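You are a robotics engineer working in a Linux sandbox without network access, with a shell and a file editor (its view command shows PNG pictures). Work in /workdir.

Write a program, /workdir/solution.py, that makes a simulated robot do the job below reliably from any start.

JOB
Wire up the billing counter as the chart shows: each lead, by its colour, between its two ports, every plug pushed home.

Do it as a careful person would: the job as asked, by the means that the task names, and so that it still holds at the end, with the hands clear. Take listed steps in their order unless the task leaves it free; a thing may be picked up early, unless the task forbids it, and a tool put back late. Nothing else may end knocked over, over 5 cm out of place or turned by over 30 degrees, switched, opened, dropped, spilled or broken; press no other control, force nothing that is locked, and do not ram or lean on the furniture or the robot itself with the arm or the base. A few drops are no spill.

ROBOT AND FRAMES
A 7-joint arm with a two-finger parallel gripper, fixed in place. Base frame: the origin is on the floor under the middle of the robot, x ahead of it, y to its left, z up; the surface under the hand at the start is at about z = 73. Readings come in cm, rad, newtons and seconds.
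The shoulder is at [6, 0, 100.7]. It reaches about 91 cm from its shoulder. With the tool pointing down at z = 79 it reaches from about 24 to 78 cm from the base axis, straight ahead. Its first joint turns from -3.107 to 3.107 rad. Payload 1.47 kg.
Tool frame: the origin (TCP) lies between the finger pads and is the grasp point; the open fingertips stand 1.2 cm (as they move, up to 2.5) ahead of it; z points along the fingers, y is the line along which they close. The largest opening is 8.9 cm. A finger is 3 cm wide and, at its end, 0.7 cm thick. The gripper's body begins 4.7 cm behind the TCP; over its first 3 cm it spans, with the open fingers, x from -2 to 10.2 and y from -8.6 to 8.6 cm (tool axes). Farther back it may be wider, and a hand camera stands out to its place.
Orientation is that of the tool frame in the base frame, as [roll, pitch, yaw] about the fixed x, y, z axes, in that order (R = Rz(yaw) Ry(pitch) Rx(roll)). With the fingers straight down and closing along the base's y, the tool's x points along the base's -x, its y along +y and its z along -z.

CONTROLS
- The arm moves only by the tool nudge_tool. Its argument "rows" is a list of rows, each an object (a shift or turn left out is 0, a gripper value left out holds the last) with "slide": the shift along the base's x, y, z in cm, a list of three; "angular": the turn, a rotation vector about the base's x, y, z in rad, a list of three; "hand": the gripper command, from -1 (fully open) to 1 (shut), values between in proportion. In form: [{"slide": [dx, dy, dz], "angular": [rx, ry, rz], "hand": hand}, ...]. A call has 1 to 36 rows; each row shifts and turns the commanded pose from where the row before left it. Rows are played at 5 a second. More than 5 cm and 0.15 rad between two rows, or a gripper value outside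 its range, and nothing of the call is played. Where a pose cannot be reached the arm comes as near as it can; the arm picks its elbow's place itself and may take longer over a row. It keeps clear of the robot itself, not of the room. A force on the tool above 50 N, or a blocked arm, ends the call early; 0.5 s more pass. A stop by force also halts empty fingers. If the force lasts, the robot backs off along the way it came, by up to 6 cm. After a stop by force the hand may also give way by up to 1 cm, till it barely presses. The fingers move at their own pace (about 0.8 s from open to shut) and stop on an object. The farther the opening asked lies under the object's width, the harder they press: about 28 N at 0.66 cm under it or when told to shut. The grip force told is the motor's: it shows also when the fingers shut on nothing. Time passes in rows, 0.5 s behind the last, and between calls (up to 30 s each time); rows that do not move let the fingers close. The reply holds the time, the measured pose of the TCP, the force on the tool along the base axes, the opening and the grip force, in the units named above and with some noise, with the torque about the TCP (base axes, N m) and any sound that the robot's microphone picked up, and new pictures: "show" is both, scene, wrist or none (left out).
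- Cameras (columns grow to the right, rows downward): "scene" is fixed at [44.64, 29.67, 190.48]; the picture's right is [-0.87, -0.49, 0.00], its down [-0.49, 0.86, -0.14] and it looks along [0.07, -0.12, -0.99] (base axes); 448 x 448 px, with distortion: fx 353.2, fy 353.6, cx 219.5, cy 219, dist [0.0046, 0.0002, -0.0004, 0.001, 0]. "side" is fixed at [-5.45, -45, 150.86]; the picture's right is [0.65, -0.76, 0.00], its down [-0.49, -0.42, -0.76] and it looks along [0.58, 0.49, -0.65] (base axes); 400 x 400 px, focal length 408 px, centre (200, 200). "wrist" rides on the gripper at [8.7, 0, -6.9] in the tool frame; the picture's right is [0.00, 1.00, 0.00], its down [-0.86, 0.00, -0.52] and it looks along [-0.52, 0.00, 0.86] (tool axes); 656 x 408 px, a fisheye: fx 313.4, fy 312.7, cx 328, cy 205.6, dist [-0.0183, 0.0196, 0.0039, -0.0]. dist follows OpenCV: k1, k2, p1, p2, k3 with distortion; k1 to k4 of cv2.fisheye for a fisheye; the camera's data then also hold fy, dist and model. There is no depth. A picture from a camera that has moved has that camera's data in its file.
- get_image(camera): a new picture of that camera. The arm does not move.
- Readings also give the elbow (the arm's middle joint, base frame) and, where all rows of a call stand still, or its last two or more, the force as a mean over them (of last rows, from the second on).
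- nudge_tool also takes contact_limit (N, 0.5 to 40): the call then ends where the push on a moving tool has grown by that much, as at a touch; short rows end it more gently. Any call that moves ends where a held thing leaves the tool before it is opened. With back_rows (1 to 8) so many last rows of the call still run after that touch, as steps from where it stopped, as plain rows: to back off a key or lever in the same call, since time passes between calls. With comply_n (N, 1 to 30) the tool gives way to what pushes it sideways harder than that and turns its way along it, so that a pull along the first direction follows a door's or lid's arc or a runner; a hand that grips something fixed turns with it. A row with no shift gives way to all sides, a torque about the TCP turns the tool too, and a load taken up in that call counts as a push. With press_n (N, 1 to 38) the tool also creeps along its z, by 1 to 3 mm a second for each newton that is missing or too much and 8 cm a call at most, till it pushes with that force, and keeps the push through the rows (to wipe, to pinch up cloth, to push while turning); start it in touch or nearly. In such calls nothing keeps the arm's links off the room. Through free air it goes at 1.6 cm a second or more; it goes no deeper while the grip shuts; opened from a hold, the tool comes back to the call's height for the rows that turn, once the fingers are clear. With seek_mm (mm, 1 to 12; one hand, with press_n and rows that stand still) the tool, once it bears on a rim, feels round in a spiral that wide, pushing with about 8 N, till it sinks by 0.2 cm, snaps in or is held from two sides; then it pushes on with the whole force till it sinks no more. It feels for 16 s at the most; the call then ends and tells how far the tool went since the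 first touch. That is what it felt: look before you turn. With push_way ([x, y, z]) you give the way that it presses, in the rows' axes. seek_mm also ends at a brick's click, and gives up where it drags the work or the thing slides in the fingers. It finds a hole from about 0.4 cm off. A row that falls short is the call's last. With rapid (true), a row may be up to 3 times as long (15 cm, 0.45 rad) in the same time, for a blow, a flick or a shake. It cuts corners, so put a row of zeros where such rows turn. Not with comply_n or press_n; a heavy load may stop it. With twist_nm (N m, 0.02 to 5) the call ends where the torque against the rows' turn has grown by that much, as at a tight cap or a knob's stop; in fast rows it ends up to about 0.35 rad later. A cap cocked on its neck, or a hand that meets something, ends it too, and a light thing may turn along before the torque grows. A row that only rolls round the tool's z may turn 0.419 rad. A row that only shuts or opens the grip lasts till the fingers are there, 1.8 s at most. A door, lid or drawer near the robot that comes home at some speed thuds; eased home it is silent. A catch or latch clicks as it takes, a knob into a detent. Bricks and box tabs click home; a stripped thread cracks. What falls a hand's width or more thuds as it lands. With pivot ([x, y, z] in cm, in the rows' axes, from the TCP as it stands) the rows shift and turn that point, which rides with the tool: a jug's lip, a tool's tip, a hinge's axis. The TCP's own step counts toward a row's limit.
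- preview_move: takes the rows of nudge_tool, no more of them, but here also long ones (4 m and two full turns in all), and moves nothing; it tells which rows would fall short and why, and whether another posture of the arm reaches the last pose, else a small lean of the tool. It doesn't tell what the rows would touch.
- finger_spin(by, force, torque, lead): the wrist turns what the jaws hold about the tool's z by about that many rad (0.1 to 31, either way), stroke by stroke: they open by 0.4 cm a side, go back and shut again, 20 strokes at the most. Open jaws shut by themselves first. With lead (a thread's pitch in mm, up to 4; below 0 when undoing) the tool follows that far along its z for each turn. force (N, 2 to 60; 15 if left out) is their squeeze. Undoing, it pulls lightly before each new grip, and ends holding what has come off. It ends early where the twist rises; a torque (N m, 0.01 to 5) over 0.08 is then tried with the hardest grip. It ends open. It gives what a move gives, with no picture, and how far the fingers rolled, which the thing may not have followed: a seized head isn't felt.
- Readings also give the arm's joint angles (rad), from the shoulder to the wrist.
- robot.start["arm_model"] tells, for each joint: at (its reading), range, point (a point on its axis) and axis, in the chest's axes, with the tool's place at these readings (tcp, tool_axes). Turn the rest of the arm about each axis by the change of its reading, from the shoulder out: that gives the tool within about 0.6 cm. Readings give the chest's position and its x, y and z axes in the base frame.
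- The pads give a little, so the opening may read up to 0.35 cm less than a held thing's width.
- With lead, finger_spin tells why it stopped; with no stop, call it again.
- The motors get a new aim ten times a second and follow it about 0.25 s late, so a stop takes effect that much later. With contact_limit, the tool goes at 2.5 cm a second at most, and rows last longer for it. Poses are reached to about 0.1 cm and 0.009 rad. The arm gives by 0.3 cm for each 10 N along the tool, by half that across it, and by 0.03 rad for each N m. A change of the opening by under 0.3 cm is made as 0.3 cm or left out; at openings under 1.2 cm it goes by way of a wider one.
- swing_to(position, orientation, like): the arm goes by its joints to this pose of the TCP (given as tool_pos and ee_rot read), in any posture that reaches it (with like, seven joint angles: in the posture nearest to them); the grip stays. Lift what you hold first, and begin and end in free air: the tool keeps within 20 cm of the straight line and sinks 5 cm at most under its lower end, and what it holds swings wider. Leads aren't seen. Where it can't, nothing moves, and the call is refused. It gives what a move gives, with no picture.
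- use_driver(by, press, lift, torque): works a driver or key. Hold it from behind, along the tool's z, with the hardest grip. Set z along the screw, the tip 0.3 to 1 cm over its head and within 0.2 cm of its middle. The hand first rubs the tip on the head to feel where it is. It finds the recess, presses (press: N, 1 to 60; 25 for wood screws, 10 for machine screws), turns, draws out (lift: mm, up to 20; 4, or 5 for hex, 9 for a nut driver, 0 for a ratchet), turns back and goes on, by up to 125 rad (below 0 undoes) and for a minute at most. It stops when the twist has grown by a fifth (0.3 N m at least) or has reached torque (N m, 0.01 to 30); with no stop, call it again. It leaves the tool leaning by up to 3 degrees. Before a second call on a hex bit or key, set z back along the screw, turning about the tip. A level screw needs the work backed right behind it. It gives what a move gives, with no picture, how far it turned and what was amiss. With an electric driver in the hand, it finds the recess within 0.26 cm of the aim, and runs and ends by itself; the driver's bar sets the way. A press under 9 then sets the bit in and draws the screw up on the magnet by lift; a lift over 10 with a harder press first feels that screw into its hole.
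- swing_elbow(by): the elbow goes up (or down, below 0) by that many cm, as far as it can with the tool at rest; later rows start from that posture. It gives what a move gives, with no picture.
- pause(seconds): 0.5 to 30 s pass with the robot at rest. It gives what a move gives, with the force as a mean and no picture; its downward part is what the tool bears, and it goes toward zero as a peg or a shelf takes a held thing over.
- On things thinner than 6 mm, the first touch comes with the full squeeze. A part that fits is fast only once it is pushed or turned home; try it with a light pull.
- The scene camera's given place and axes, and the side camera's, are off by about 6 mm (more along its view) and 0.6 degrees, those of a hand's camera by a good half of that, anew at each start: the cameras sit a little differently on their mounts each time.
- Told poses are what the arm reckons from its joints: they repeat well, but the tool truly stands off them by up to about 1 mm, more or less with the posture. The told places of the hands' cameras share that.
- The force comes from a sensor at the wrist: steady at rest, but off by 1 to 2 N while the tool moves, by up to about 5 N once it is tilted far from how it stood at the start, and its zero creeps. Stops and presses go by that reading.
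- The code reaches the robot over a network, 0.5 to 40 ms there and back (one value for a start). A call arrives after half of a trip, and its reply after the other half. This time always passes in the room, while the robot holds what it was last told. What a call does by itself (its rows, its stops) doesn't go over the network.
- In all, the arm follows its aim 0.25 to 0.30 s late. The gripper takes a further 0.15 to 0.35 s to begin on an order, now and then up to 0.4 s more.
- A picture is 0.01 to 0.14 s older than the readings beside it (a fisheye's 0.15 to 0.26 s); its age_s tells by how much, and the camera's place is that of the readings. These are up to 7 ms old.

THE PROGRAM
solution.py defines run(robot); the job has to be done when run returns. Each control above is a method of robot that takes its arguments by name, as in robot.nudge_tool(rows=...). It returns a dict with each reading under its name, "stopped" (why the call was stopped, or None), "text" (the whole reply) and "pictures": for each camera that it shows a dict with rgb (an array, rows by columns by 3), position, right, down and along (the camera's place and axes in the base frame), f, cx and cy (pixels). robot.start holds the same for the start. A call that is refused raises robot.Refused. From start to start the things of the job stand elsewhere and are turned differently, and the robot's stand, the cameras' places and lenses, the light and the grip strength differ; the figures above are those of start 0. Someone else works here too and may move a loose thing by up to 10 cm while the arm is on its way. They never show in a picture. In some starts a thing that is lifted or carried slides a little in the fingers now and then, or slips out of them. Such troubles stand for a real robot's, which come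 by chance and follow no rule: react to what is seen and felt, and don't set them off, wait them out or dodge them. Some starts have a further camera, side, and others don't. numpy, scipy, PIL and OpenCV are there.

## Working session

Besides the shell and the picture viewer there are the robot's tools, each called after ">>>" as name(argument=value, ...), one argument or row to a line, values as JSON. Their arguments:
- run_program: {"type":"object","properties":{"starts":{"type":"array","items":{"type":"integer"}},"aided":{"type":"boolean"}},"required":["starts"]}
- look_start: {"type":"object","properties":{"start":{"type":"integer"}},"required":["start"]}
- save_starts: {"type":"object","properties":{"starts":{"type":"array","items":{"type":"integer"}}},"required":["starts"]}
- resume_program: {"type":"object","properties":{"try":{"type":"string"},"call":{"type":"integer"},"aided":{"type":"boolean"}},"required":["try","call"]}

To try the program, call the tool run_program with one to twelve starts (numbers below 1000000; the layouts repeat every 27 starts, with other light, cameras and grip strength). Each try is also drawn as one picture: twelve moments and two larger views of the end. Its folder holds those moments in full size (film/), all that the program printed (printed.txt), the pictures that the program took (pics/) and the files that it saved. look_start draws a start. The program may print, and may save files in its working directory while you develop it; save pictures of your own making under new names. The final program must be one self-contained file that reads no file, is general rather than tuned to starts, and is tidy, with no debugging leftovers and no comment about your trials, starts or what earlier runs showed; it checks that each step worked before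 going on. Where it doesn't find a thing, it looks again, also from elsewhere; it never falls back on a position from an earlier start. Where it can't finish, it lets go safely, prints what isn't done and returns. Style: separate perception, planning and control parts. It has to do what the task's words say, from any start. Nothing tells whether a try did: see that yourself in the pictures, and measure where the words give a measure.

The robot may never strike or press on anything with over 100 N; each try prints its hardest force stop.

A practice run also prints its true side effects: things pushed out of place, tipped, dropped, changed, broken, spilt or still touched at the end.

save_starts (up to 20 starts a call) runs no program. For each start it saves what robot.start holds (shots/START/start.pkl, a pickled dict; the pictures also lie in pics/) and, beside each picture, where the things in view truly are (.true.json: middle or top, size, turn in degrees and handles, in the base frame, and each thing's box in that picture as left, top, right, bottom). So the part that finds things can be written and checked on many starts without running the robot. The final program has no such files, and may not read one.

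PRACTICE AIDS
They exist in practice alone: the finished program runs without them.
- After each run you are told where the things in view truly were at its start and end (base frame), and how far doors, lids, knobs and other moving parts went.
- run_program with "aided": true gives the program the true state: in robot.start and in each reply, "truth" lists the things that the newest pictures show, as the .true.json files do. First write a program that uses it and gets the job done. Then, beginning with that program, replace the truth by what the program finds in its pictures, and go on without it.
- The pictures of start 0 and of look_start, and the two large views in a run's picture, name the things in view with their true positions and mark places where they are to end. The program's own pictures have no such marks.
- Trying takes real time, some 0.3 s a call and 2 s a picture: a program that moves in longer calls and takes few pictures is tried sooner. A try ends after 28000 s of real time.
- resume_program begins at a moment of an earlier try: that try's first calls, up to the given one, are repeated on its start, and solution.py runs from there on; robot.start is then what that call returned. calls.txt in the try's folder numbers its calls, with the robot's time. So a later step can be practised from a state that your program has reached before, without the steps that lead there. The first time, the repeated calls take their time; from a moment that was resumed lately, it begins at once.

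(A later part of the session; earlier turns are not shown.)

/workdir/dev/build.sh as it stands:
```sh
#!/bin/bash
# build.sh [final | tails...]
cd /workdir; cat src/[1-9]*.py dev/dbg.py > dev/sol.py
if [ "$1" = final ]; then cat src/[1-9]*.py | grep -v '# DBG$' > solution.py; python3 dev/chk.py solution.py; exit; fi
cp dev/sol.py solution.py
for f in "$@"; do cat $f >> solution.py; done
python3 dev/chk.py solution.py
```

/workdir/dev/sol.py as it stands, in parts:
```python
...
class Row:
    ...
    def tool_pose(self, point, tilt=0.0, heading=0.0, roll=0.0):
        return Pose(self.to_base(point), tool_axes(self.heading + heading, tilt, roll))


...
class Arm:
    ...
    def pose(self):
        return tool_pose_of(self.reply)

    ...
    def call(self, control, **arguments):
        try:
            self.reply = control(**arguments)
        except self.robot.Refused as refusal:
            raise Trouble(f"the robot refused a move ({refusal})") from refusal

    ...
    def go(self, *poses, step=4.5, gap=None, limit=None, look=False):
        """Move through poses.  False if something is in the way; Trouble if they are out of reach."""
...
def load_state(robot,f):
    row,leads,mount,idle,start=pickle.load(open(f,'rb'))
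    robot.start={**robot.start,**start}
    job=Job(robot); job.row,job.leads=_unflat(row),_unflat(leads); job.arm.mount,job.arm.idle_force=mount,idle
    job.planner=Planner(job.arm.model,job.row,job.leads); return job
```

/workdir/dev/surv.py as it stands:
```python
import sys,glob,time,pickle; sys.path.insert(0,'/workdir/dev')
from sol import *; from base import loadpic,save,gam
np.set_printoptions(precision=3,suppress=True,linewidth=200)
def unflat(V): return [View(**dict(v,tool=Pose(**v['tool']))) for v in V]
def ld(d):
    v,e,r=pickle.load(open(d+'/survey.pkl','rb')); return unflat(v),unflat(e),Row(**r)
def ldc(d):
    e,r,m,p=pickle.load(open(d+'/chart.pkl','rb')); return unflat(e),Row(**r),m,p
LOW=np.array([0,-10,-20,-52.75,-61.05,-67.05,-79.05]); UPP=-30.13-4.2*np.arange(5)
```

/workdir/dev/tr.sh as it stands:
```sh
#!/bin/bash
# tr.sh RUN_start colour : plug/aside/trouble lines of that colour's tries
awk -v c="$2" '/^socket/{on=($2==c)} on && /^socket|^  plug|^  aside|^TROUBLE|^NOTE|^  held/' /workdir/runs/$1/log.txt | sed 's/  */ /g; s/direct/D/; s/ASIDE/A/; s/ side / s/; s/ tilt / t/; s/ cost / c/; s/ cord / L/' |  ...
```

```bash
cd /workdir; python3 dev/sm.py 026; grep -B2 TROUBLE runs/026_start15/log.txt | cut -c1-260
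```

```text
15 S15/12 gr.20+ gr.25+ re~ re.19+ re~ re.22+ or.21+ or.24+ BL~ pu.19+ pu!(the arm's reach)<thud> pu~ pu~ YE~ bl.21+ bl.26+ ye.21+ ye~ ye.21+ pu!(the arm's reach)<thud> pu!(the arm's reach) pu~ pu.37+ ch [-0.03 0.03 f0.85]
16 S16/12 BL~ pu.26+ pu.21+ YE~ bl.20+ bl.21+ ye.21+ ye.21+ RE~ gr.11+ gr.22+ re.21+ re.21+ or.16+ or.20+ ch [-0.10 0.02 f0.88]
17 S15/11S30/12 YE~ bl%!(into its port) bl---.28+ bl!(down on something) bl~ bl.21+ pu.18+ pu.20+ ye.19+ ye~ ye.20+ RE~ gr.21+ gr.19+ re.25+ re!(a plug down) re!(a plug down) re!(a plug down) or%!(into its port) or---.20+ or~ or~ or~ re.26+ or~ or~ or%s1+ ch [-0.11 0.07 f0.84]
   play 5 {'contact_limit': 6.0} t763.0 p[33.19 44.67 87.29] q[ 2.83 -0.98 -1.6   2.13 -1.2   1.03 -2.56] F[ 0.5  0.2 -0.3] g1.78  
   play 6 {'contact_limit': 6.0} t766.2 p[29.61 49.94 87.36] q[ 3.06 -1.04 -1.61  2.01 -1.32  1.17 -2.18] F[ 0.6  0.5 -0.1] g1.78  
TROUBLE a pose was out of the arm's reach
--
   play 5 {'contact_limit': 6.0} t1316.5 p[34.57 39.28 87.5 ] q[ 2.47 -0.73 -1.6   2.4  -1.1   0.57 -2.81] F[ 0.5  0.5 -0.1] g1.78  
   play 9 {'contact_limit': 6.0} t1322.6 p[28.01 51.34 87.53] q[ 3.06 -1.03 -1.61  2.11 -1.53  1.1  -1.92] F[ 0.7  0.6 -0.2] g1.78  
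TROUBLE a pose was out of the arm's reach
--
   play 2 {'contact_limit': 10} t1353.0 p[29.39 52.53 80.67] q[ 3.06 -1.5  -1.58  2.02 -1.71  1.24 -2.5 ] F[0.5 0.8 0.2] g3.46  
   play 1 {'contact_limit': 10} t1353.8 p[29.36 52.53 80.65] q[ 3.06 -1.49 -1.59  2.02 -1.71  1.24 -2.5 ] F[0.6 0.7 0.3] g3.46  
TROUBLE a pose was out of the arm's reach
```

```bash
cd /workdir; awk '/^socket purple 1 try 1/{on=1} on{print} /^socket purple 1 try 2/{exit}' runs/026_start15/log.txt | sed 's/  */ /g; s/contact_limit/L/' | cut -c1-170; bash dev/tr.sh 026_start15 purple | tail -32
```

```text
socket purple 1 try 1 721.3
 play 4 {'L': 5.0} t729.1 p[30.58 32.26 96.98] q[ 1.3 -0.23 -0.36 2.26 -0.08 1.1 3.06] F[0.4 0.3 0. ] g8.86 
 swing t736.4 p[25.49 37.47 97.02] q[ 1.13 -0.16 -0.03 2.2 -0.01 1.1 -2.83] F[0.3 0.3 0. ] g8.86 
 play 4 {'show': 'wrist'} t737.8 p[25.5 37.46 97.02] q[ 1.13 -0.16 -0.03 2.2 -0.01 1.1 -2.83] F[0.3 0.3 0. ] g8.86 
 plug [-10.3 8.56] 0.4 0.84 cord 36 -> 20 direct cost 1.9 at -0.6 w1.8 o3.4 side 1 tilt 0.25 k 55
 play 1 {'L': 5.0} t740.8 p[25.5 37.46 97.02] q[ 1.13 -0.16 -0.03 2.2 -0.01 1.1 -2.83] F[0.3 0.3 0. ] g3.46 
 play 4 {'L': 5.0} t748.3 p[33.18 44.56 88.95] q[ 2.81 -0.97 -1.56 2.12 -1.18 1.07 -2.56] F[0.6 0.1 0.2] g3.46 
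 play 5 {'L': 5.0, 'show': 'wrist'} t752.3 p[33.18 44.66 81.96] q[ 2.88 -1.02 -1.73 2.15 -1.33 0.95 -2.49] F[0.6 0.2 0. ] g3.46 
 plug [-10.32 8.64] 0.41 0.91 cord 36 -> 20 direct cost 1.9 at -0.6 w1.8 o3.4 side 1 tilt 0.25 k 56
 play 1 {'L': 10} t754.3 p[33.21 44.64 78.94] q[ 2.92 -1.05 -1.81 2.14 -1.4 0.91 -2.47] F[0.5 0.2 0. ] g3.46 
 play 5 {'L': 6} t756.1 p[33.11 44.68 75.96] q[ 2.96 -1.09 -1.88 2.14 -1.48 0.87 -2.43] F[0.5 0.1 0.1] g3.46 
 play 1 {} t757.4 p[33.12 44.67 75.96] q[ 2.96 -1.09 -1.88 2.14 -1.48 0.87 -2.43] F[0.6 0.3 0.1] g1.78 
 play 2 {'L': 6.0} t758.8 p[33.14 44.65 78.04] q[ 2.93 -1.06 -1.83 2.15 -1.43 0.9 -2.45] F[0.5 0.3 0.1] g1.78 
 play 5 {'L': 6.0} t763.0 p[33.19 44.67 87.29] q[ 2.83 -0.98 -1.6 2.13 -1.2 1.03 -2.56] F[ 0.5 0.2 -0.3] g1.78 
 play 6 {'L': 6.0} t766.2 p[29.61 49.94 87.36] q[ 3.06 -1.04 -1.61 2.01 -1.32 1.17 -2.18] F[ 0.6 0.5 -0.1] g1.78 
TROUBLE a pose was out of the arm's reach
 play 1 {'L': 5.0} t766.9 p[29.63 49.93 87.33] q[ 3.06 -1.04 -1.61 2.01 -1.32 1.16 -2.19] F[ 0.5 0.1 -0.3] g1.78 
 play 12 {'L': 5.0} t768.0 p[29.65 49.86 86.31] q[ 3.06 -1.19 -1.56 2.01 -1.44 1.27 -2.15] F[ 0.4 0.4 -0.2] g1.78 
 play 1 {} t769.2 p[29.65 49.86 86.31] q[ 3.06 -1.19 -1.56 2.01 -1.44 1.27 -2.15] F[0.5 0.4 0. ] g3.01 ['heard: thud']
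socket purple 1 try 2 769.2
 plug [-7.3 1.92] 0.42 0.8 L36 -> 20 D c2.7 at -0.6 w1.8 o3.4 s1 t0.25 k 50
 plug [-7.3 1.92] 0.42 0.8 L36 -> 1 D c1.7 at -0.6 w1.8 o3.4 s-1 t0.25 k 51
 plug [-7.35 2.09] 0.43 0.91 L36 -> 1 D c1.7 at -0.6 w1.8 o3.4 s-1 t0.25 k 52
 held [0.16 0.02] drop 0.15 pitch 0.06 fit 0.81 port [-0.02 -0.01] 0.78 k 53
socket purple 1 try 1 721.3
 plug [-10.3 8.56] 0.4 0.84 L36 -> 20 D c1.9 at -0.6 w1.8 o3.4 s1 t0.25 k 55
 plug [-10.32 8.64] 0.41 0.91 L36 -> 20 D c1.9 at -0.6 w1.8 o3.4 s1 t0.25 k 56
TROUBLE a pose was out of the arm's reach
socket purple 1 try 2 769.2
 plug [-6.53 18.3 ] 0.8 0.84 L36 -> 20 A c7.0 at 0.9 w1.8 o3.4 s-1 t0.25 k 57
 plug [-6.64 18.43] 0.8 0.91 L36 -> 20 A c7.0 at 0.9 w1.8 o3.4 s-1 t0.25 k 58
 aside to [-7. 6.58] 0.48 c5.4 turn -0.67
socket purple 1 try 3 830.3
 plug [-6.5 7.23] 0.82 0.83 L36 -> 20 A c11.6 at -4.5 w0.4 o1.6 s-1 t0.20 k 60
 plug [-6.48 7.36] 0.83 0.9 L36 -> 20 A c11.6 at -4.5 w0.4 o1.6 s-1 t0.20 k 61
 aside to [-13. 3.58] 0.53 c7.6 turn -0.29
socket purple 1 try 4 1281.3
 plug [-12.94 3.96] 0.5 0.84 L36 -> 20 D c3.0 at -0.4 w1.8 o3.4 s1 t0.43 k 93
 plug [-12.98 4.13] 0.52 0.91 L36 -> 20 D c3.2 at -0.4 w1.8 o3.4 s1 t0.43 k 94
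TROUBLE a pose was out of the arm's reach
socket purple 1 try 5 1325.6
 plug [-7.4 17.24] 0.61 0.75 L36 -> 20 D c3.9 at -0.4 w1.8 o2.7 s1 t0.43 k 95
 plug [-7.55 17.39] 0.5 0.71 L36 -> 20 D c1.8 at -0.6 w1.8 o3.4 s1 t0.25 k 96
TROUBLE a pose was out of the arm's reach
socket purple 1 try 6 1353.8
 plug [-7.3 17.07] 0.73 0.75 L36 -> 20 A c5.8 at -0.4 w1.8 o3.4 s-1 t0.43 k 97
 plug [-7.57 17.47] 0.67 0.64 L36 -> 20 A c5.8 at -0.4 w1.8 o3.4 s-1 t0.43 k 98
 aside to [-7. 22.58] 0.69 c3.3 turn -0.33
socket purple 1 try 7 1408.7
 plug [-7. 22.53] 0.54 0.82 L36 -> 20 D c1.7 at -0.4 w1.8 o3.4 s1 t0.43 k 100
 plug [-7.03 22.68] 0.52 0.85 L36 -> 20 D c1.7 at -0.4 w1.8 o3.4 s1 t0.43 k 101
 held [0.13 0.18] drop -0.07 pitch -0.10 fit 0.84 port [-0.01 -0.02] 0.92 k 102
```

```bash
cd /workdir; bash dev/tr.sh 026_start17 blue; bash dev/tr.sh 026_start17 red;  bash dev/tr.sh 026_start17 orange; bash dev/tr.sh 026_start17 RED; bash dev/tr.sh 026_start17 YELLOW; grep -n " 766.2 s\| 763.0 s" runs/026_start15/calls.txt
```

```text
socket blue 2 try 1 258.9
 plug [-10.29 27.49] -0.11 0.85 L36 -> 49 D c1.4 at -0.6 w2.2 o3.8 s1 t0.25 k 5
 plug [-10.29 27.49] -0.11 0.85 L36 -> 19 D c1.4 at -0.6 w2.2 o3.8 s1 t0.25 k 6
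 plug [-9.45 34.69] -0.1 0.84 L36 -> 49 D c1.4 at -0.6 w2.2 o3.8 s1 t0.25 k 7
 plug [-9.45 34.69] -0.1 0.84 L36 -> 19 D c1.4 at -0.6 w2.2 o3.8 s1 t0.25 k 8
 plug [-10.3 27.48] -0.11 0.92 L36 -> 19 D c1.4 at -0.6 w2.2 o3.8 s1 t0.25 k 9
 held [ 0.11 -0.06] drop 0.30 pitch 0.15 fit 0.75 port [ 0.02 -0.03] 0.7 k 10
TROUBLE a blue plug did not go into its port
socket blue 2 try 2 303.5
 plug [-9.12 34.56] 0.33 0.84 L36 -> 49 D c1.4 at -0.4 w2.2 o3.8 s1 t0.43 k 14
 plug [-9.12 34.56] 0.33 0.84 L36 -> 19 D c1.4 at -0.4 w2.2 o3.8 s1 t0.43 k 15
 plug [-8.27 19.41] 0.06 0.81 L36 -> 49 D c1.4 at -0.4 w2.2 o3.8 s1 t0.43 k 16
 plug [-8.27 19.41] 0.06 0.81 L36 -> 19 D c1.4 at -0.4 w2.2 o3.8 s1 t0.43 k 17
 plug [-9.12 34.6 ] 0.34 0.92 L36 -> 49 D c1.4 at -0.4 w2.2 o3.8 s1 t0.43 k 18
 held [0.08 0.08] drop 0.10 pitch 0.01 fit 0.83 port [0. 0.05] 0.75 k 19
socket blue 1 try 1 386.0
 plug [-8.44 18.64] -0.88 0.83 L36 -> 19 A c6.2 at 0.0 w2.2 o3.8 s1 t0.25 k 21
 plug [-8.5 18.59] -0.89 0.89 L36 -> 19 D c2.3 at -0.4 w2.2 o3.8 s1 t0.43 k 22
TROUBLE the fingers came down on something
socket blue 1 try 2 416.4
 plug [-8.44 18.62] -0.88 0.83 L36 -> 19 A c6.4 at 0.0 w2.2 o3.8 s1 t0.25 k 23
 plug [-8.54 18.63] -0.9 0.9 L36 -> 19 A c6.2 at 0.0 w2.2 o3.8 s1 t0.25 k 24
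 aside to [-7. 21.5] -0.77 c2.2 turn 0.48
socket blue 1 try 3 464.2
 plug [-6.79 21.57] -0.71 0.83 L36 -> 19 D c1.4 at -0.4 w2.2 o3.8 s1 t0.43 k 26
 plug [-6.84 21.47] -0.72 0.92 L36 -> 19 D c1.4 at -0.4 w2.2 o3.8 s1 t0.43 k 27
 held [0.11 0.07] drop 0.13 pitch 0.02 fit 0.78 port [ 0. -0.06] 0.63 k 28
socket red 2 try 1 1028.7
 plug [-21.22 -12.62] 0.01 0.91 L21 -> 3 A c11.4 at -4.5 w0.4 o1.6 s-1 t0.00 k 70
 plug [-21.22 -12.62] 0.01 0.91 L21 -> -29 A c11.4 at -4.5 w0.4 o1.6 s-1 t0.00 k 71
 plug [ -8.96 -18.72] 0.13 0.83 L36 -> 3 D c1.6 at -0.6 w1.4 o3.0 s-1 t0.25 k 72
 plug [ -8.96 -18.72] 0.13 0.83 L36 -> -29 D c1.4 at -0.6 w1.4 o3.0 s-1 t0.25 k 73
 plug [ -8.98 -18.63] 0.15 0.89 L36 -> -29 D c1.4 at -0.6 w1.4 o3.0 s-1 t0.25 k 74
 held [ 0.1 -0.02] drop 0.17 pitch 0.08 fit 0.81 port [0.02 0.02] 0.92 k 75
socket red 1 try 1 1095.4
 plug [-21.23 -12.62] 0.01 0.9 L36 -> 3 A c11.4 at -4.5 w0.4 o1.6 s-1 t0.00 k 77
 plug [-21.17 -12.59] 0.02 0.89 L36 -> 3 A c11.4 at -4.5 w0.4 o1.6 s-1 t0.00 k 78
TROUBLE there was no room to put a plug down
socket red 1 try 2 1117.9
 plug [-21.26 -12.64] 0.0 0.92 L36 -> 3 A c12.1 at -6.2 w0.4 o1.6 s-1 t0.00 k 79
 plug [-21.21 -12.63] -0.0 0.91 L36 -> 3 A c12.1 at -6.2 w0.4 o1.6 s-1 t0.00 k 80
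TROUBLE there was no room to put a plug down
socket red 1 try 3 1140.1
 plug [-21.28 -12.63] 0.01 0.91 L36 -> 3 A c12.7 at -7.5 w0.4 o1.6 s-1 t0.00 k 81
 plug [-21.77 -12.2 ] 0.14 0.99 L36 -> 3 A c12.3 at -7.0 w0.4 o1.6 s-1 t0.00 k 82
TROUBLE there was no room to put a plug down
socket red 1 try 4 1515.0
 plug [-19.91 -11.88] 0.77 0.86 L36 -> 3 D c2.2 at -1.0 w1.4 o3.0 s-1 t0.25 k 108
 plug [-19.96 -11.8 ] 0.79 0.89 L36 -> 3 D c2.5 at -1.4 w1.4 o3.0 s-1 t0.25 k 109
 held [0.08 0.01] drop 0.15 pitch 0.06 fit 0.70 port [-0. -0.06] 0.69 k 110
socket orange 2 try 1 1164.9
 plug [-17.45 -30.98] 0.19 0.93 L28 -> 7 A c12.9 at -9.5 w0.4 o1.6 s-1 t0.00 k 83
 plug [-17.45 -30.98] 0.19 0.93 L28 -> -17 A c12.9 at -9.5 w0.4 o1.6 s-1 t0.00 k 84
 plug [-18.76 -23.88] 0.19 0.89 L25 -> 7 D c1.8 at -0.6 w1.8 o3.4 s-1 t0.25 k 85
 plug [-18.76 -23.88] 0.19 0.89 L25 -> -17 D c1.4 at -0.6 w1.8 o3.4 s-1 t0.25 k 86
 plug [-18.73 -23.83] 0.19 0.91 L25 -> 7 D c1.8 at -0.6 w1.8 o3.4 s-1 t0.25 k 87
 held [ 0.07 -0.15] drop 0.41 pitch 0.23 fit 0.79 port [-0.01 -0.04] 0.7 k 88
TROUBLE a orange plug did not go into its port
socket orange 2 try 2 1223.9
 plug [-17.3 -30.99] -1.3 0.9 L36 -> 7 A c7.0 at 0.9 w1.8 o3.4 s1 t0.25 k 92
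 plug [-17.3 -30.99] -1.3 0.9 L36 -> -17 A c7.0 at 0.9 w1.8 o3.4 s1 t0.25 k 93
 plug [-8.34 7.07] 0.59 0.79 L36 -> 7 D c1.8 at -0.4 w1.8 o3.4 s-1 t0.43 k 94
 plug [-8.34 7.07] 0.59 0.79 L36 -> -17 D c1.4 at -0.4 w1.8 o3.4 s-1 t0.43 k 95
 plug [-8.21 7.06] 0.56 0.91 L36 -> 7 D c1.8 at -0.4 w1.8 o3.4 s-1 t0.43 k 96
 held [0.09 0. ] drop 0.11 pitch 0.05 fit 0.79 port [-0.01 -0.03] 0.62 k 97
socket orange 1 try 1 1331.8
 plug [-17.31 -31. ] -1.29 0.9 L36 -> -17 A c7.0 at 0.9 w1.8 o3.4 s1 t0.25 k 99
 plug [-17.34 -31.06] -1.3 0.91 L36 -> -17 A c7.0 at 0.9 w1.8 o3.4 s1 t0.25 k 100
 aside to [-11. -23.5] -0.89 c5.2 turn 0.76
socket orange 1 try 2 1392.2
 plug [-15.05 -27.98] -1.35 0.91 L36 -> -17 A c7.8 at 1.8 w1.8 o3.4 s1 t0.25 k 102
 plug [-15.11 -28. ] -1.36 0.93 L36 -> -17 A c7.8 at 1.8 w1.8 o3.4 s1 t0.25 k 103
 aside to [-11. -21.5] -1.02 c4.7 turn 0.69
socket orange 1 try 3 1457.0
 plug [-15.31 -25.97] -1.39 0.85 L36 -> -17 A c8.2 at -2.0 w1.8 o3.4 s1 t0.25 k 105
 plug [-15.33 -26.07] -1.38 0.88 L36 -> -17 A c8.1 at -2.0 w1.8 o3.4 s1 t0.25 k 106
 aside to [-12. -20.5] -1.09 c4.4 turn 0.65
socket orange 1 try 4 1586.2
 plug [-12.8 -17.72] -1.02 0.91 L36 -> -17 A c9.0 at 1.8 w1.8 o2.7 s1 t0.25 k 112
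 plug [-12.89 -17.82] -1.02 0.91 L36 -> -17 A c17.6 at -11.5 w0.4 o1.6 s1 t0.00 k 113
 plug [-12.87 -17.85] -1.02 0.87 L36 -> -17 A c17.6 at -11.5 w0.4 o1.6 s1 t0.00 k 114
 aside to [-11. -8.5] -1.77 c29.7 turn -0.38
socket orange 1 try 5 1652.5
 plug [-15.13 -9.51] -1.36 0.93 L36 -> -17 A c12.3 at -7.5 w0.4 o1.6 s1 t0.00 k 116
 plug [-15.25 -9.67] -1.35 0.89 L36 -> -17 A c13.1 at -7.5 w0.4 o1.6 s1 t0.00 k 117
 aside to [-10. 0.5] -2.05 c48.0 turn 0.0
socket orange 1 try 6 1708.5
 plug [-17.94 -3.82] -1.56 0.89 L36 -> -17 A c7.8 at 1.8 w1.8 o3.4 s1 t0.25 k 119
 plug [-18.03 -4.03] -1.56 0.92 L36 -> -17 D c3.9 at -0.6 w1.8 o3.4 s1 t0.25 k 120
 held [0.13 0.32] drop 0.26 pitch -0.03 fit 0.76 port [ 0. -0.03] 0.78 k 121
socket RED for green 845.2
 plug [ -9.99 -11.57] 0.14 0.84 L36 -> 3 A c5.8 at -0.6 w1.4 o3.0 s-1 t0.25 k 55
 plug [ -9.99 -11.57] 0.14 0.84 L36 -> -29 A c5.8 at -0.6 w1.4 o3.0 s-1 t0.25 k 56
 plug [ -9.96 -11.53] 0.14 0.9 L36 -> 3 A c5.8 at -0.6 w1.4 o3.0 s-1 t0.25 k 57
 aside to [-22. -13.5] 0.12 c5.5 turn -0.14
socket YELLOW for blue 202.3
 plug [-8.13 45.85] 0.26 0.84 L36 -> 40 A c5.8 at -0.6 w1.7 o3.3 s1 t0.25 k 1
 plug [-8.13 45.85] 0.26 0.84 L36 -> 15 A c5.8 at -0.6 w1.7 o3.3 s1 t0.25 k 2
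 plug [-8.02 45.95] 0.27 0.91 L36 -> 15 A c5.8 at -0.6 w1.7 o3.3 s1 t0.25 k 3
 aside to [-7. 41.5] 0.07 c2.5 turn -0.27
280:280 763.0 s nudge_tool
281:281 766.2 s nudge_tool
```

```bash
cd /workdir; cat dev/seq.py | head -40; cat dev/kv.py | head -50
```

```text
from surv import *
# seq.py cols RUN_start:colour[:from[:to]] ... : top-down overview of each try (row frame), with target of the aside
cols=int(sys.argv[1]); ims=[]; S=0.125
for a in sys.argv[2:]:
    run,col,*rg=a.split(':'); d='/workdir/runs/'+run; L=open(d+'/log.txt').read().split('\n')
    w=[l for l in L if l.startswith('survey')][-1].split(); row=Row(float(w[1]),float(w[2])); T=[]
    for l in L:
        if l.startswith('socket'): on=l.split()[1].startswith(col); T+=[dict(ks=[],note='')]*on
        elif T and on:
            if l.startswith('  plug'): T[-1]['ks'].append(int(l.split()[-1]))
            if l.startswith('  aside'): T[-1]['to']=np.array(l.split('[')[1].split(']')[0].split(),float)
            if l.startswith('TROUBLE'): T[-1]['note']=' '.join(l.split()[-3:])
    lo,hi=(list(map(int,rg))+[0,99][len(rg):]); mid=None
    for n,t in list(enumerate(T))[lo:hi]:
        if not t['ks']: continue
        v=kept(glob.glob(f"{d}/k{t['ks'][0]:03d}_*")[0])[0]; _,p,g,_=kept(glob.glob(f"{d}/k{t['ks'][-1]:03d}_*")[0])
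        if mid is None: mid=row.to_row(p.pose.position)[1]
        o=np.array([2,mid+22,0.5]); grid=plane_grid(row.to_base(o),-leftward(row.heading),-ahead(row.heading),(44,36),S)
        im=gam(v.sample(v.rgb,grid)).copy(); px=lambda q:tuple(int(x) for x in ((o-q)[[1,0]]/S))
        cv2.circle(im,px(row.to_row(p.pose.position)),16,(255,255,255),1)
        if g: cv2.drawMarker(im,px(row.to_row(g.spot.position)),(0,255,255) if g.direct else (255,0,255),1,9,2)
        if 'to' in t: cv2.arrowedLine(im,px(row.to_row(p.pose.position)),px(t['to']),(0,0,0),1,tipLength=0.1)
        cv2.putText(im,f"{run[9:]} {col} {n} k{t['ks'][0]} {t['note']}",(2,12),0,0.42,(0,255,255),1); ims.append(im)
while len(ims)%cols: ims.append(ims[0]*0)
save('s.png',np.vstack([np.hstack(ims[i:i+cols]) for i in range(0,len(ims),cols)]))
from surv import *
from t_plug import draw
# kv.py cols scale run:k ...   shows kept views
cols,sc=int(sys.argv[1]),float(sys.argv[2]); ims=[]
for a in sys.argv[3:]:
    run,ks=a.split(':')
    for k in ks.split(','):
        if k.startswith('p'):
            f=glob.glob(f'/workdir/runs/{run}/pics/{int(k[1:]):03d}_*.png')[0]; im=gam(cv2.imread(f)[...,::-1]); im=cv2.resize(im,(int(656*sc),int(408*sc)),interpolation=cv2.INTER_CUBIC)
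        else:
            f=glob.glob(f'/workdir/runs/{run}/k{int(k):03d}_*.pkl')[0]; o=kept(f); v=o[0]
            im=cv2.resize(gam(v.rgb),(int(656*sc),int(408*sc)),interpolation=cv2.INTER_CUBIC)
            for p in o[1:]:
                if isinstance(p,Plug): draw(im,v,p,sc)
                if isinstance(p,Grasp):
                    for lo,hi in finger_boxes(p.opening)[:2]:
                        q=v.project(p.tool.place([[lo[0],lo[1],hi[2]],[hi[0],lo[1],hi[2]],[hi[0],hi[1],hi[2]],[lo[0],hi[1],hi[2]]]))*sc
                        cv2.polylines(im,[np.int32(q)],True,(0,255,255) if p.direct else (255,0,255),1,cv2.LINE_AA)
        im=np.ascontiguousarray(im[::-1,::-1]); cv2.putText(im,f'{run} {k}',(5,15),0,0.5,(255,255,0),1); ims.append(im)
while len(ims)%cols: ims.append(ims[0]*0)
save('s.png',np.vstack([np.hstack(ims[i:i+cols]) for i in range(0,len(ims),cols)]))
```

```bash
cd /workdir/dev; python3 seq.py 4 026_start17:orange 026_start17:blue:0:3 026_start17:red:1:2; awk '/^socket blue 2 try 1/{on=1} on{print} /^socket blue 2 try 2/{exit}' ../runs/026_start17/log.txt | sed 's/  */ /g; s/contact_limit/L/' | cut -c1-150 | tail -16 | head -9;  awk '/^socket blue 1 try 1/{on=1} on{print} /^socket blue 1 try 2/{exit}' ../runs/026_start17/log.txt | sed 's/  */ /g; s/contact_limit/L/' | cut -c1-190 | tail -5
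```

```text
 plug [-10.3 27.48] -0.11 0.92 cord 36 -> 19 direct cost 1.4 at -0.6 w2.2 o3.8 side 1 tilt 0.25 k 9
 play 1 {'L': 10} t278.1 p[49.92 27.78 78.92] q[ 0.72 0.35 -0.13 2.22 -0.31 0.39 -2.15] F[0.5 0.3 0.7] g3.8 
 play 5 {'L': 6} t279.9 p[49.97 27.78 76.01] q[ 0.72 0.43 -0.14 2.21 -0.34 0.33 -2.12] F[1. 0.3 0.8] g3.8 
 play 2 {} t280.9 p[49.98 27.76 75.97] q[ 0.72 0.43 -0.14 2.21 -0.34 0.33 -2.12] F[ 1.3 -0.3 0.6] g3.8 
 play 1 {} t282.3 p[49.97 27.76 75.97] q[ 0.72 0.43 -0.14 2.21 -0.34 0.33 -2.12] F[ 1.1 -0.1 0.8] g2.2 
 play 2 {'L': 6.0} t283.7 p[49.97 27.74 77.93] q[ 0.71 0.38 -0.12 2.22 -0.33 0.37 -2.14] F[0.6 0.6 0.4] g2.2 
 play 5 {'L': 6.0} t288.1 p[49.91 27.82 87.38] q[ 0.68 0.17 -0.07 2.18 -0.27 0.62 -2.21] F[0.4 0.2 0.4] g2.2 
 play 5 {'L': 6.0} t292.1 p[52.24 19.58 87.31] q[ 0.53 0.1 -0.11 2.29 -0.18 0.53 -2.57] F[ 0.9 -0.1 0.2] g2.2 
 play 2 {'L': 6.0} t294.0 p[55.24 19.68 85.79] q[ 0.51 0.21 -0.11 2.19 -0.15 0.51 -2.62] F[0.7 0.3 0.2] g2.2 
 plug [-8.5 18.59] -0.89 0.89 cord 36 -> 19 direct cost 2.3 at -0.4 w2.2 o3.8 side 1 tilt 0.43 k 22
 play 2 {'L': 10} t414.6 p[52.19 19.9 79.07] q[ 0.61 0.38 -0.08 2.15 -0.68 0.67 -1.15] F[ 1. -0.6 0.7] g3.83 
 play 6 {'L': 6} t416.4 p[52.07 19.92 77.02] q[ 0.6 0.42 -0.08 2.14 -0.7 0.63 -1.14] F[ 0.2 -0.6 2.5] g3.83 stopped in row 6: the force on the tool changed by as much as was aske ["stopped i
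TROUBLE the fingers came down on something
socket blue 1 try 2 416.4Traceback (most recent call last):
  File "/workdir/dev/seq.py", line 22, in <module>
    if 'to' in t: cv2.arrowedLine(im,px(row.to_row(p.pose.position)),px(t['to']),(0,0,0),1,tipLength=0.1)
                                                                     ~~^^^^^^^^^
  File "/workdir/dev/seq.py", line 19, in <lambda>
    im=gam(v.sample(v.rgb,grid)).copy(); px=lambda q:tuple(int(x) for x in ((o-q)[[1,0]]/S))
                                                                             ~^~
ValueError: operands could not be broadcast together with shapes (3,) (2,) 
```

View /workdir/tmp/s.png

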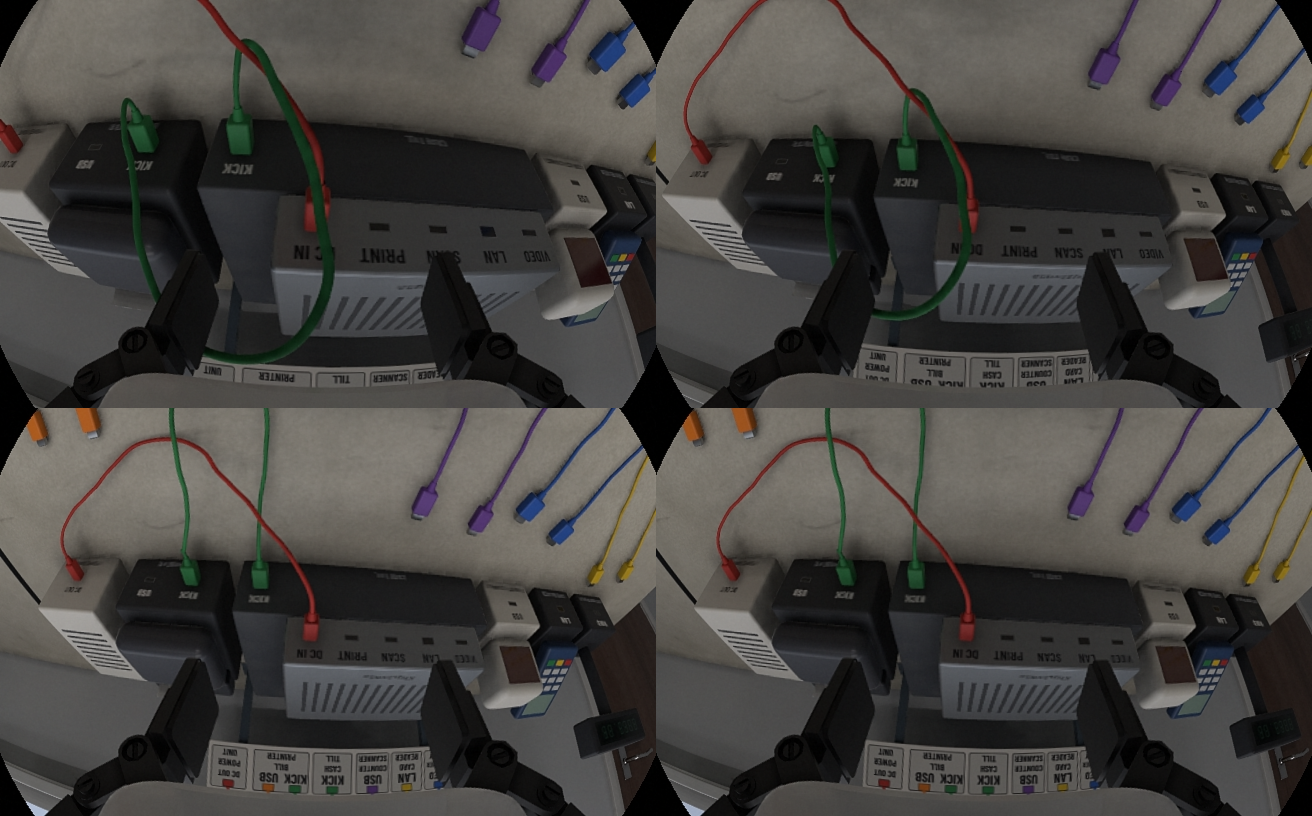

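```bash
cd /workdir/dev; sed -i 's/((o-q)\[\[1,0\]\]\/S)/((o[:2]-q[:2])[[1,0]]\/S)/' seq.py; python3 seq.py 4 026_start17:orange 026_start17:blue:0:3 026_start17:red:1:2 && echo ok
```

```text
ok
```

View /workdir/tmp/s.png

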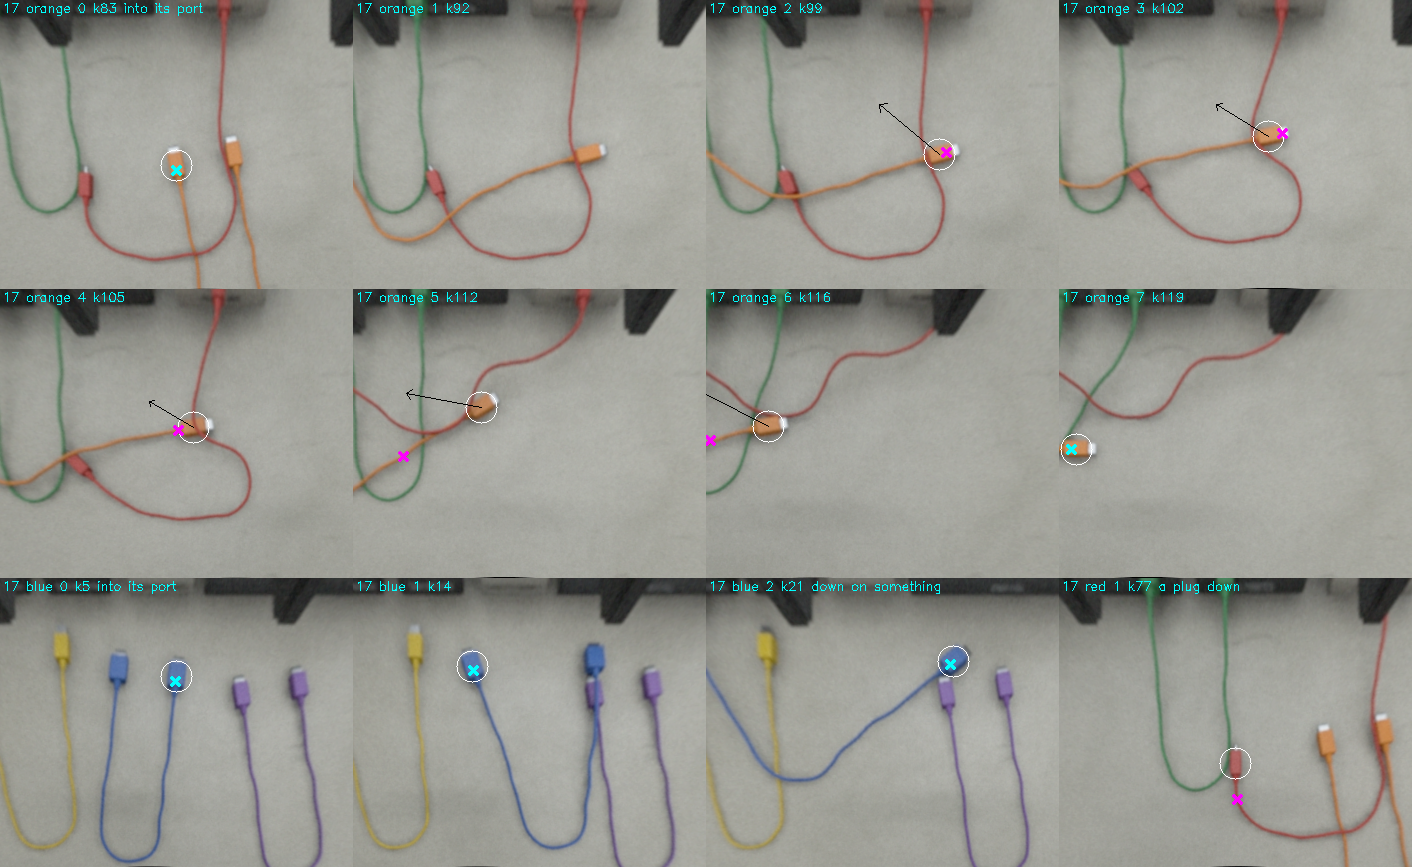

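```bash
cd /workdir; cat > dev/tail_x.py <<'E'

def run(robot):
    job=load_state(robot,'/workdir/runs/026_start15/s721.3.pkl'); a=job.arm
    def show(w): print(w,a.pose.position,a.joints,a.reply['elbow'],(a.reply['stopped'] or '')[:150])
    show('start')
    a.call(robot.swing_elbow,by=25); show('elbow'); print(a.reply['text'][:300])
    a.call(robot.swing_elbow,by=25); show('elbow')
    goal=job.row.tool_pose([-9.3,19.6,14.3],0.25)
    try: a.go(goal,step=2.0,limit=6)
    except Trouble as t: print(t)
    show('go')
    a.call(robot.swing_elbow,by=25); show('elbow')
    try: a.go(goal,step=2.0,limit=6)
    except Trouble as t: print(t)
    show('go')
E
bash dev/build.sh dev/tail_x.py
```

```text
(no output)
```

>>> resume_program(
  try="026_start15",
  call=281,
)

```text
start 15: the program ran to its end; ended at 770 s after 5 calls; force stops 0; side effects: till purple lead a is still touched; picture: runs/027_start15/film.png
truly, at the start (base frame, cm): yellow lead middle [13.3, 53.9, 73.4]; yellow plug middle [15.4, 67.9, 73.7], turned -26.0 degrees; yellow plug middle [22.2, 65.3, 73.7], turned -23.0 degrees; blue lead middle [15.2, 49.9, 73.4]; blue plug middle [24.5, 60.5, 73.7], turned -51.0 degrees; blue plug middle [28.4, 54.6, 73.6], turned -56.0 degrees; purple lead middle [32.2, 31.6, 73.3]; purple plug middle [33.6, 45.6, 73.6], turned -20.0 degrees; purple plug middle [40.4, 43.1, 73.6], turned -20.0 degrees; green lead middle [41.7, 19.1, 73.3]; green plug middle [41.2, 33.2, 73.7], turned -18.0 degrees; green plug middle [48.3, 31.8, 73.7], turned -13.0 degrees; red lead middle [41.9, 12.1, 73.4]; red plug middle [49.0, 24.2, 73.7], turned -37.0 degrees; red plug middle [53.9, 19.4, 73.7], turned -47.0 degrees; orange lead middle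 [54.3, -5.0, 73.3]
truly, at the end (base frame, cm): yellow lead middle [13.6, 53.8, 73.4]; yellow plug middle [15.4, 67.9, 73.7], turned -26.0 degrees; yellow plug middle [22.2, 65.3, 73.7], turned -23.0 degrees; blue lead middle [17.0, 48.5, 73.3]; blue plug middle [24.5, 60.5, 73.7], turned -52.0 degrees; blue plug middle [31.6, 52.3, 73.6], turned -54.0 degrees; purple lead middle [31.5, 38.8, 79.0]; purple plug middle [30.2, 50.9, 85.0], turned -35.0 degrees; purple plug middle [45.2, 46.6, 83.4], turned -45.0 degrees; green lead middle [48.7, 24.3, 74.5]; green plug middle [55.4, 36.7, 77.0], turned -45.0 degrees; green plug middle [61.3, 30.8, 77.0], turned -45.0 degrees; red lead middle [55.0, 22.7, 76.9]; red plug middle [51.2, 40.7, 83.4], turned -45.0 degrees; red plug middle [73.8, 18.0, 77.0], turned -46.0 degrees; orange lead middle [48.2, 27.5, 76.4]
start [29.6  49.94 87.38] [ 3.06 -1.04 -1.61  2.01 -1.32  1.17 -2.18] [31.78, 3.1, 115.21] 
elbow [29.62 49.93 87.35] [ 3.06 -1.04 -1.61  2.01 -1.32  1.16 -2.19] [31.78, 3.1, 115.21] 
time_s: 767.0
tool_pos: [29.62, 49.93, 87.35]
ee_rot: [3.14, 0.257, -2.171]
force: [0.5, 0.1, -0.3]
wrist_torque: [-0.02, 0.05, 0.01]
finger_gap: 1.78
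grasp_force: 27.8
joint angles: [3.06, -1.045, -1.614, 2.011, -1.318, 1.164, -2.185]
elbow: [31.78, 3.1, 115.21]
out of reach, approached as far as t
elbow [29.62 49.93 87.35] [ 3.06 -1.04 -1.61  2.01 -1.32  1.16 -2.19] [31.78, 3.1, 115.21] 
a pose was out of the arm's reach
go [29.56 50.02 87.33] [ 3.06 -1.07 -1.6   2.01 -1.34  1.19 -2.17] [32.09, 3.19, 114.6] 
elbow [29.63 50.   87.31] [ 3.06 -1.05 -1.61  2.01 -1.32  1.17 -2.17] [31.91, 3.21, 115.11] 
a pose was out of the arm's reach
go [29.64 50.   87.42] [ 3.06 -1.05 -1.61  2.01 -1.32  1.17 -2.17] [31.81, 3.2, 115.09]
```

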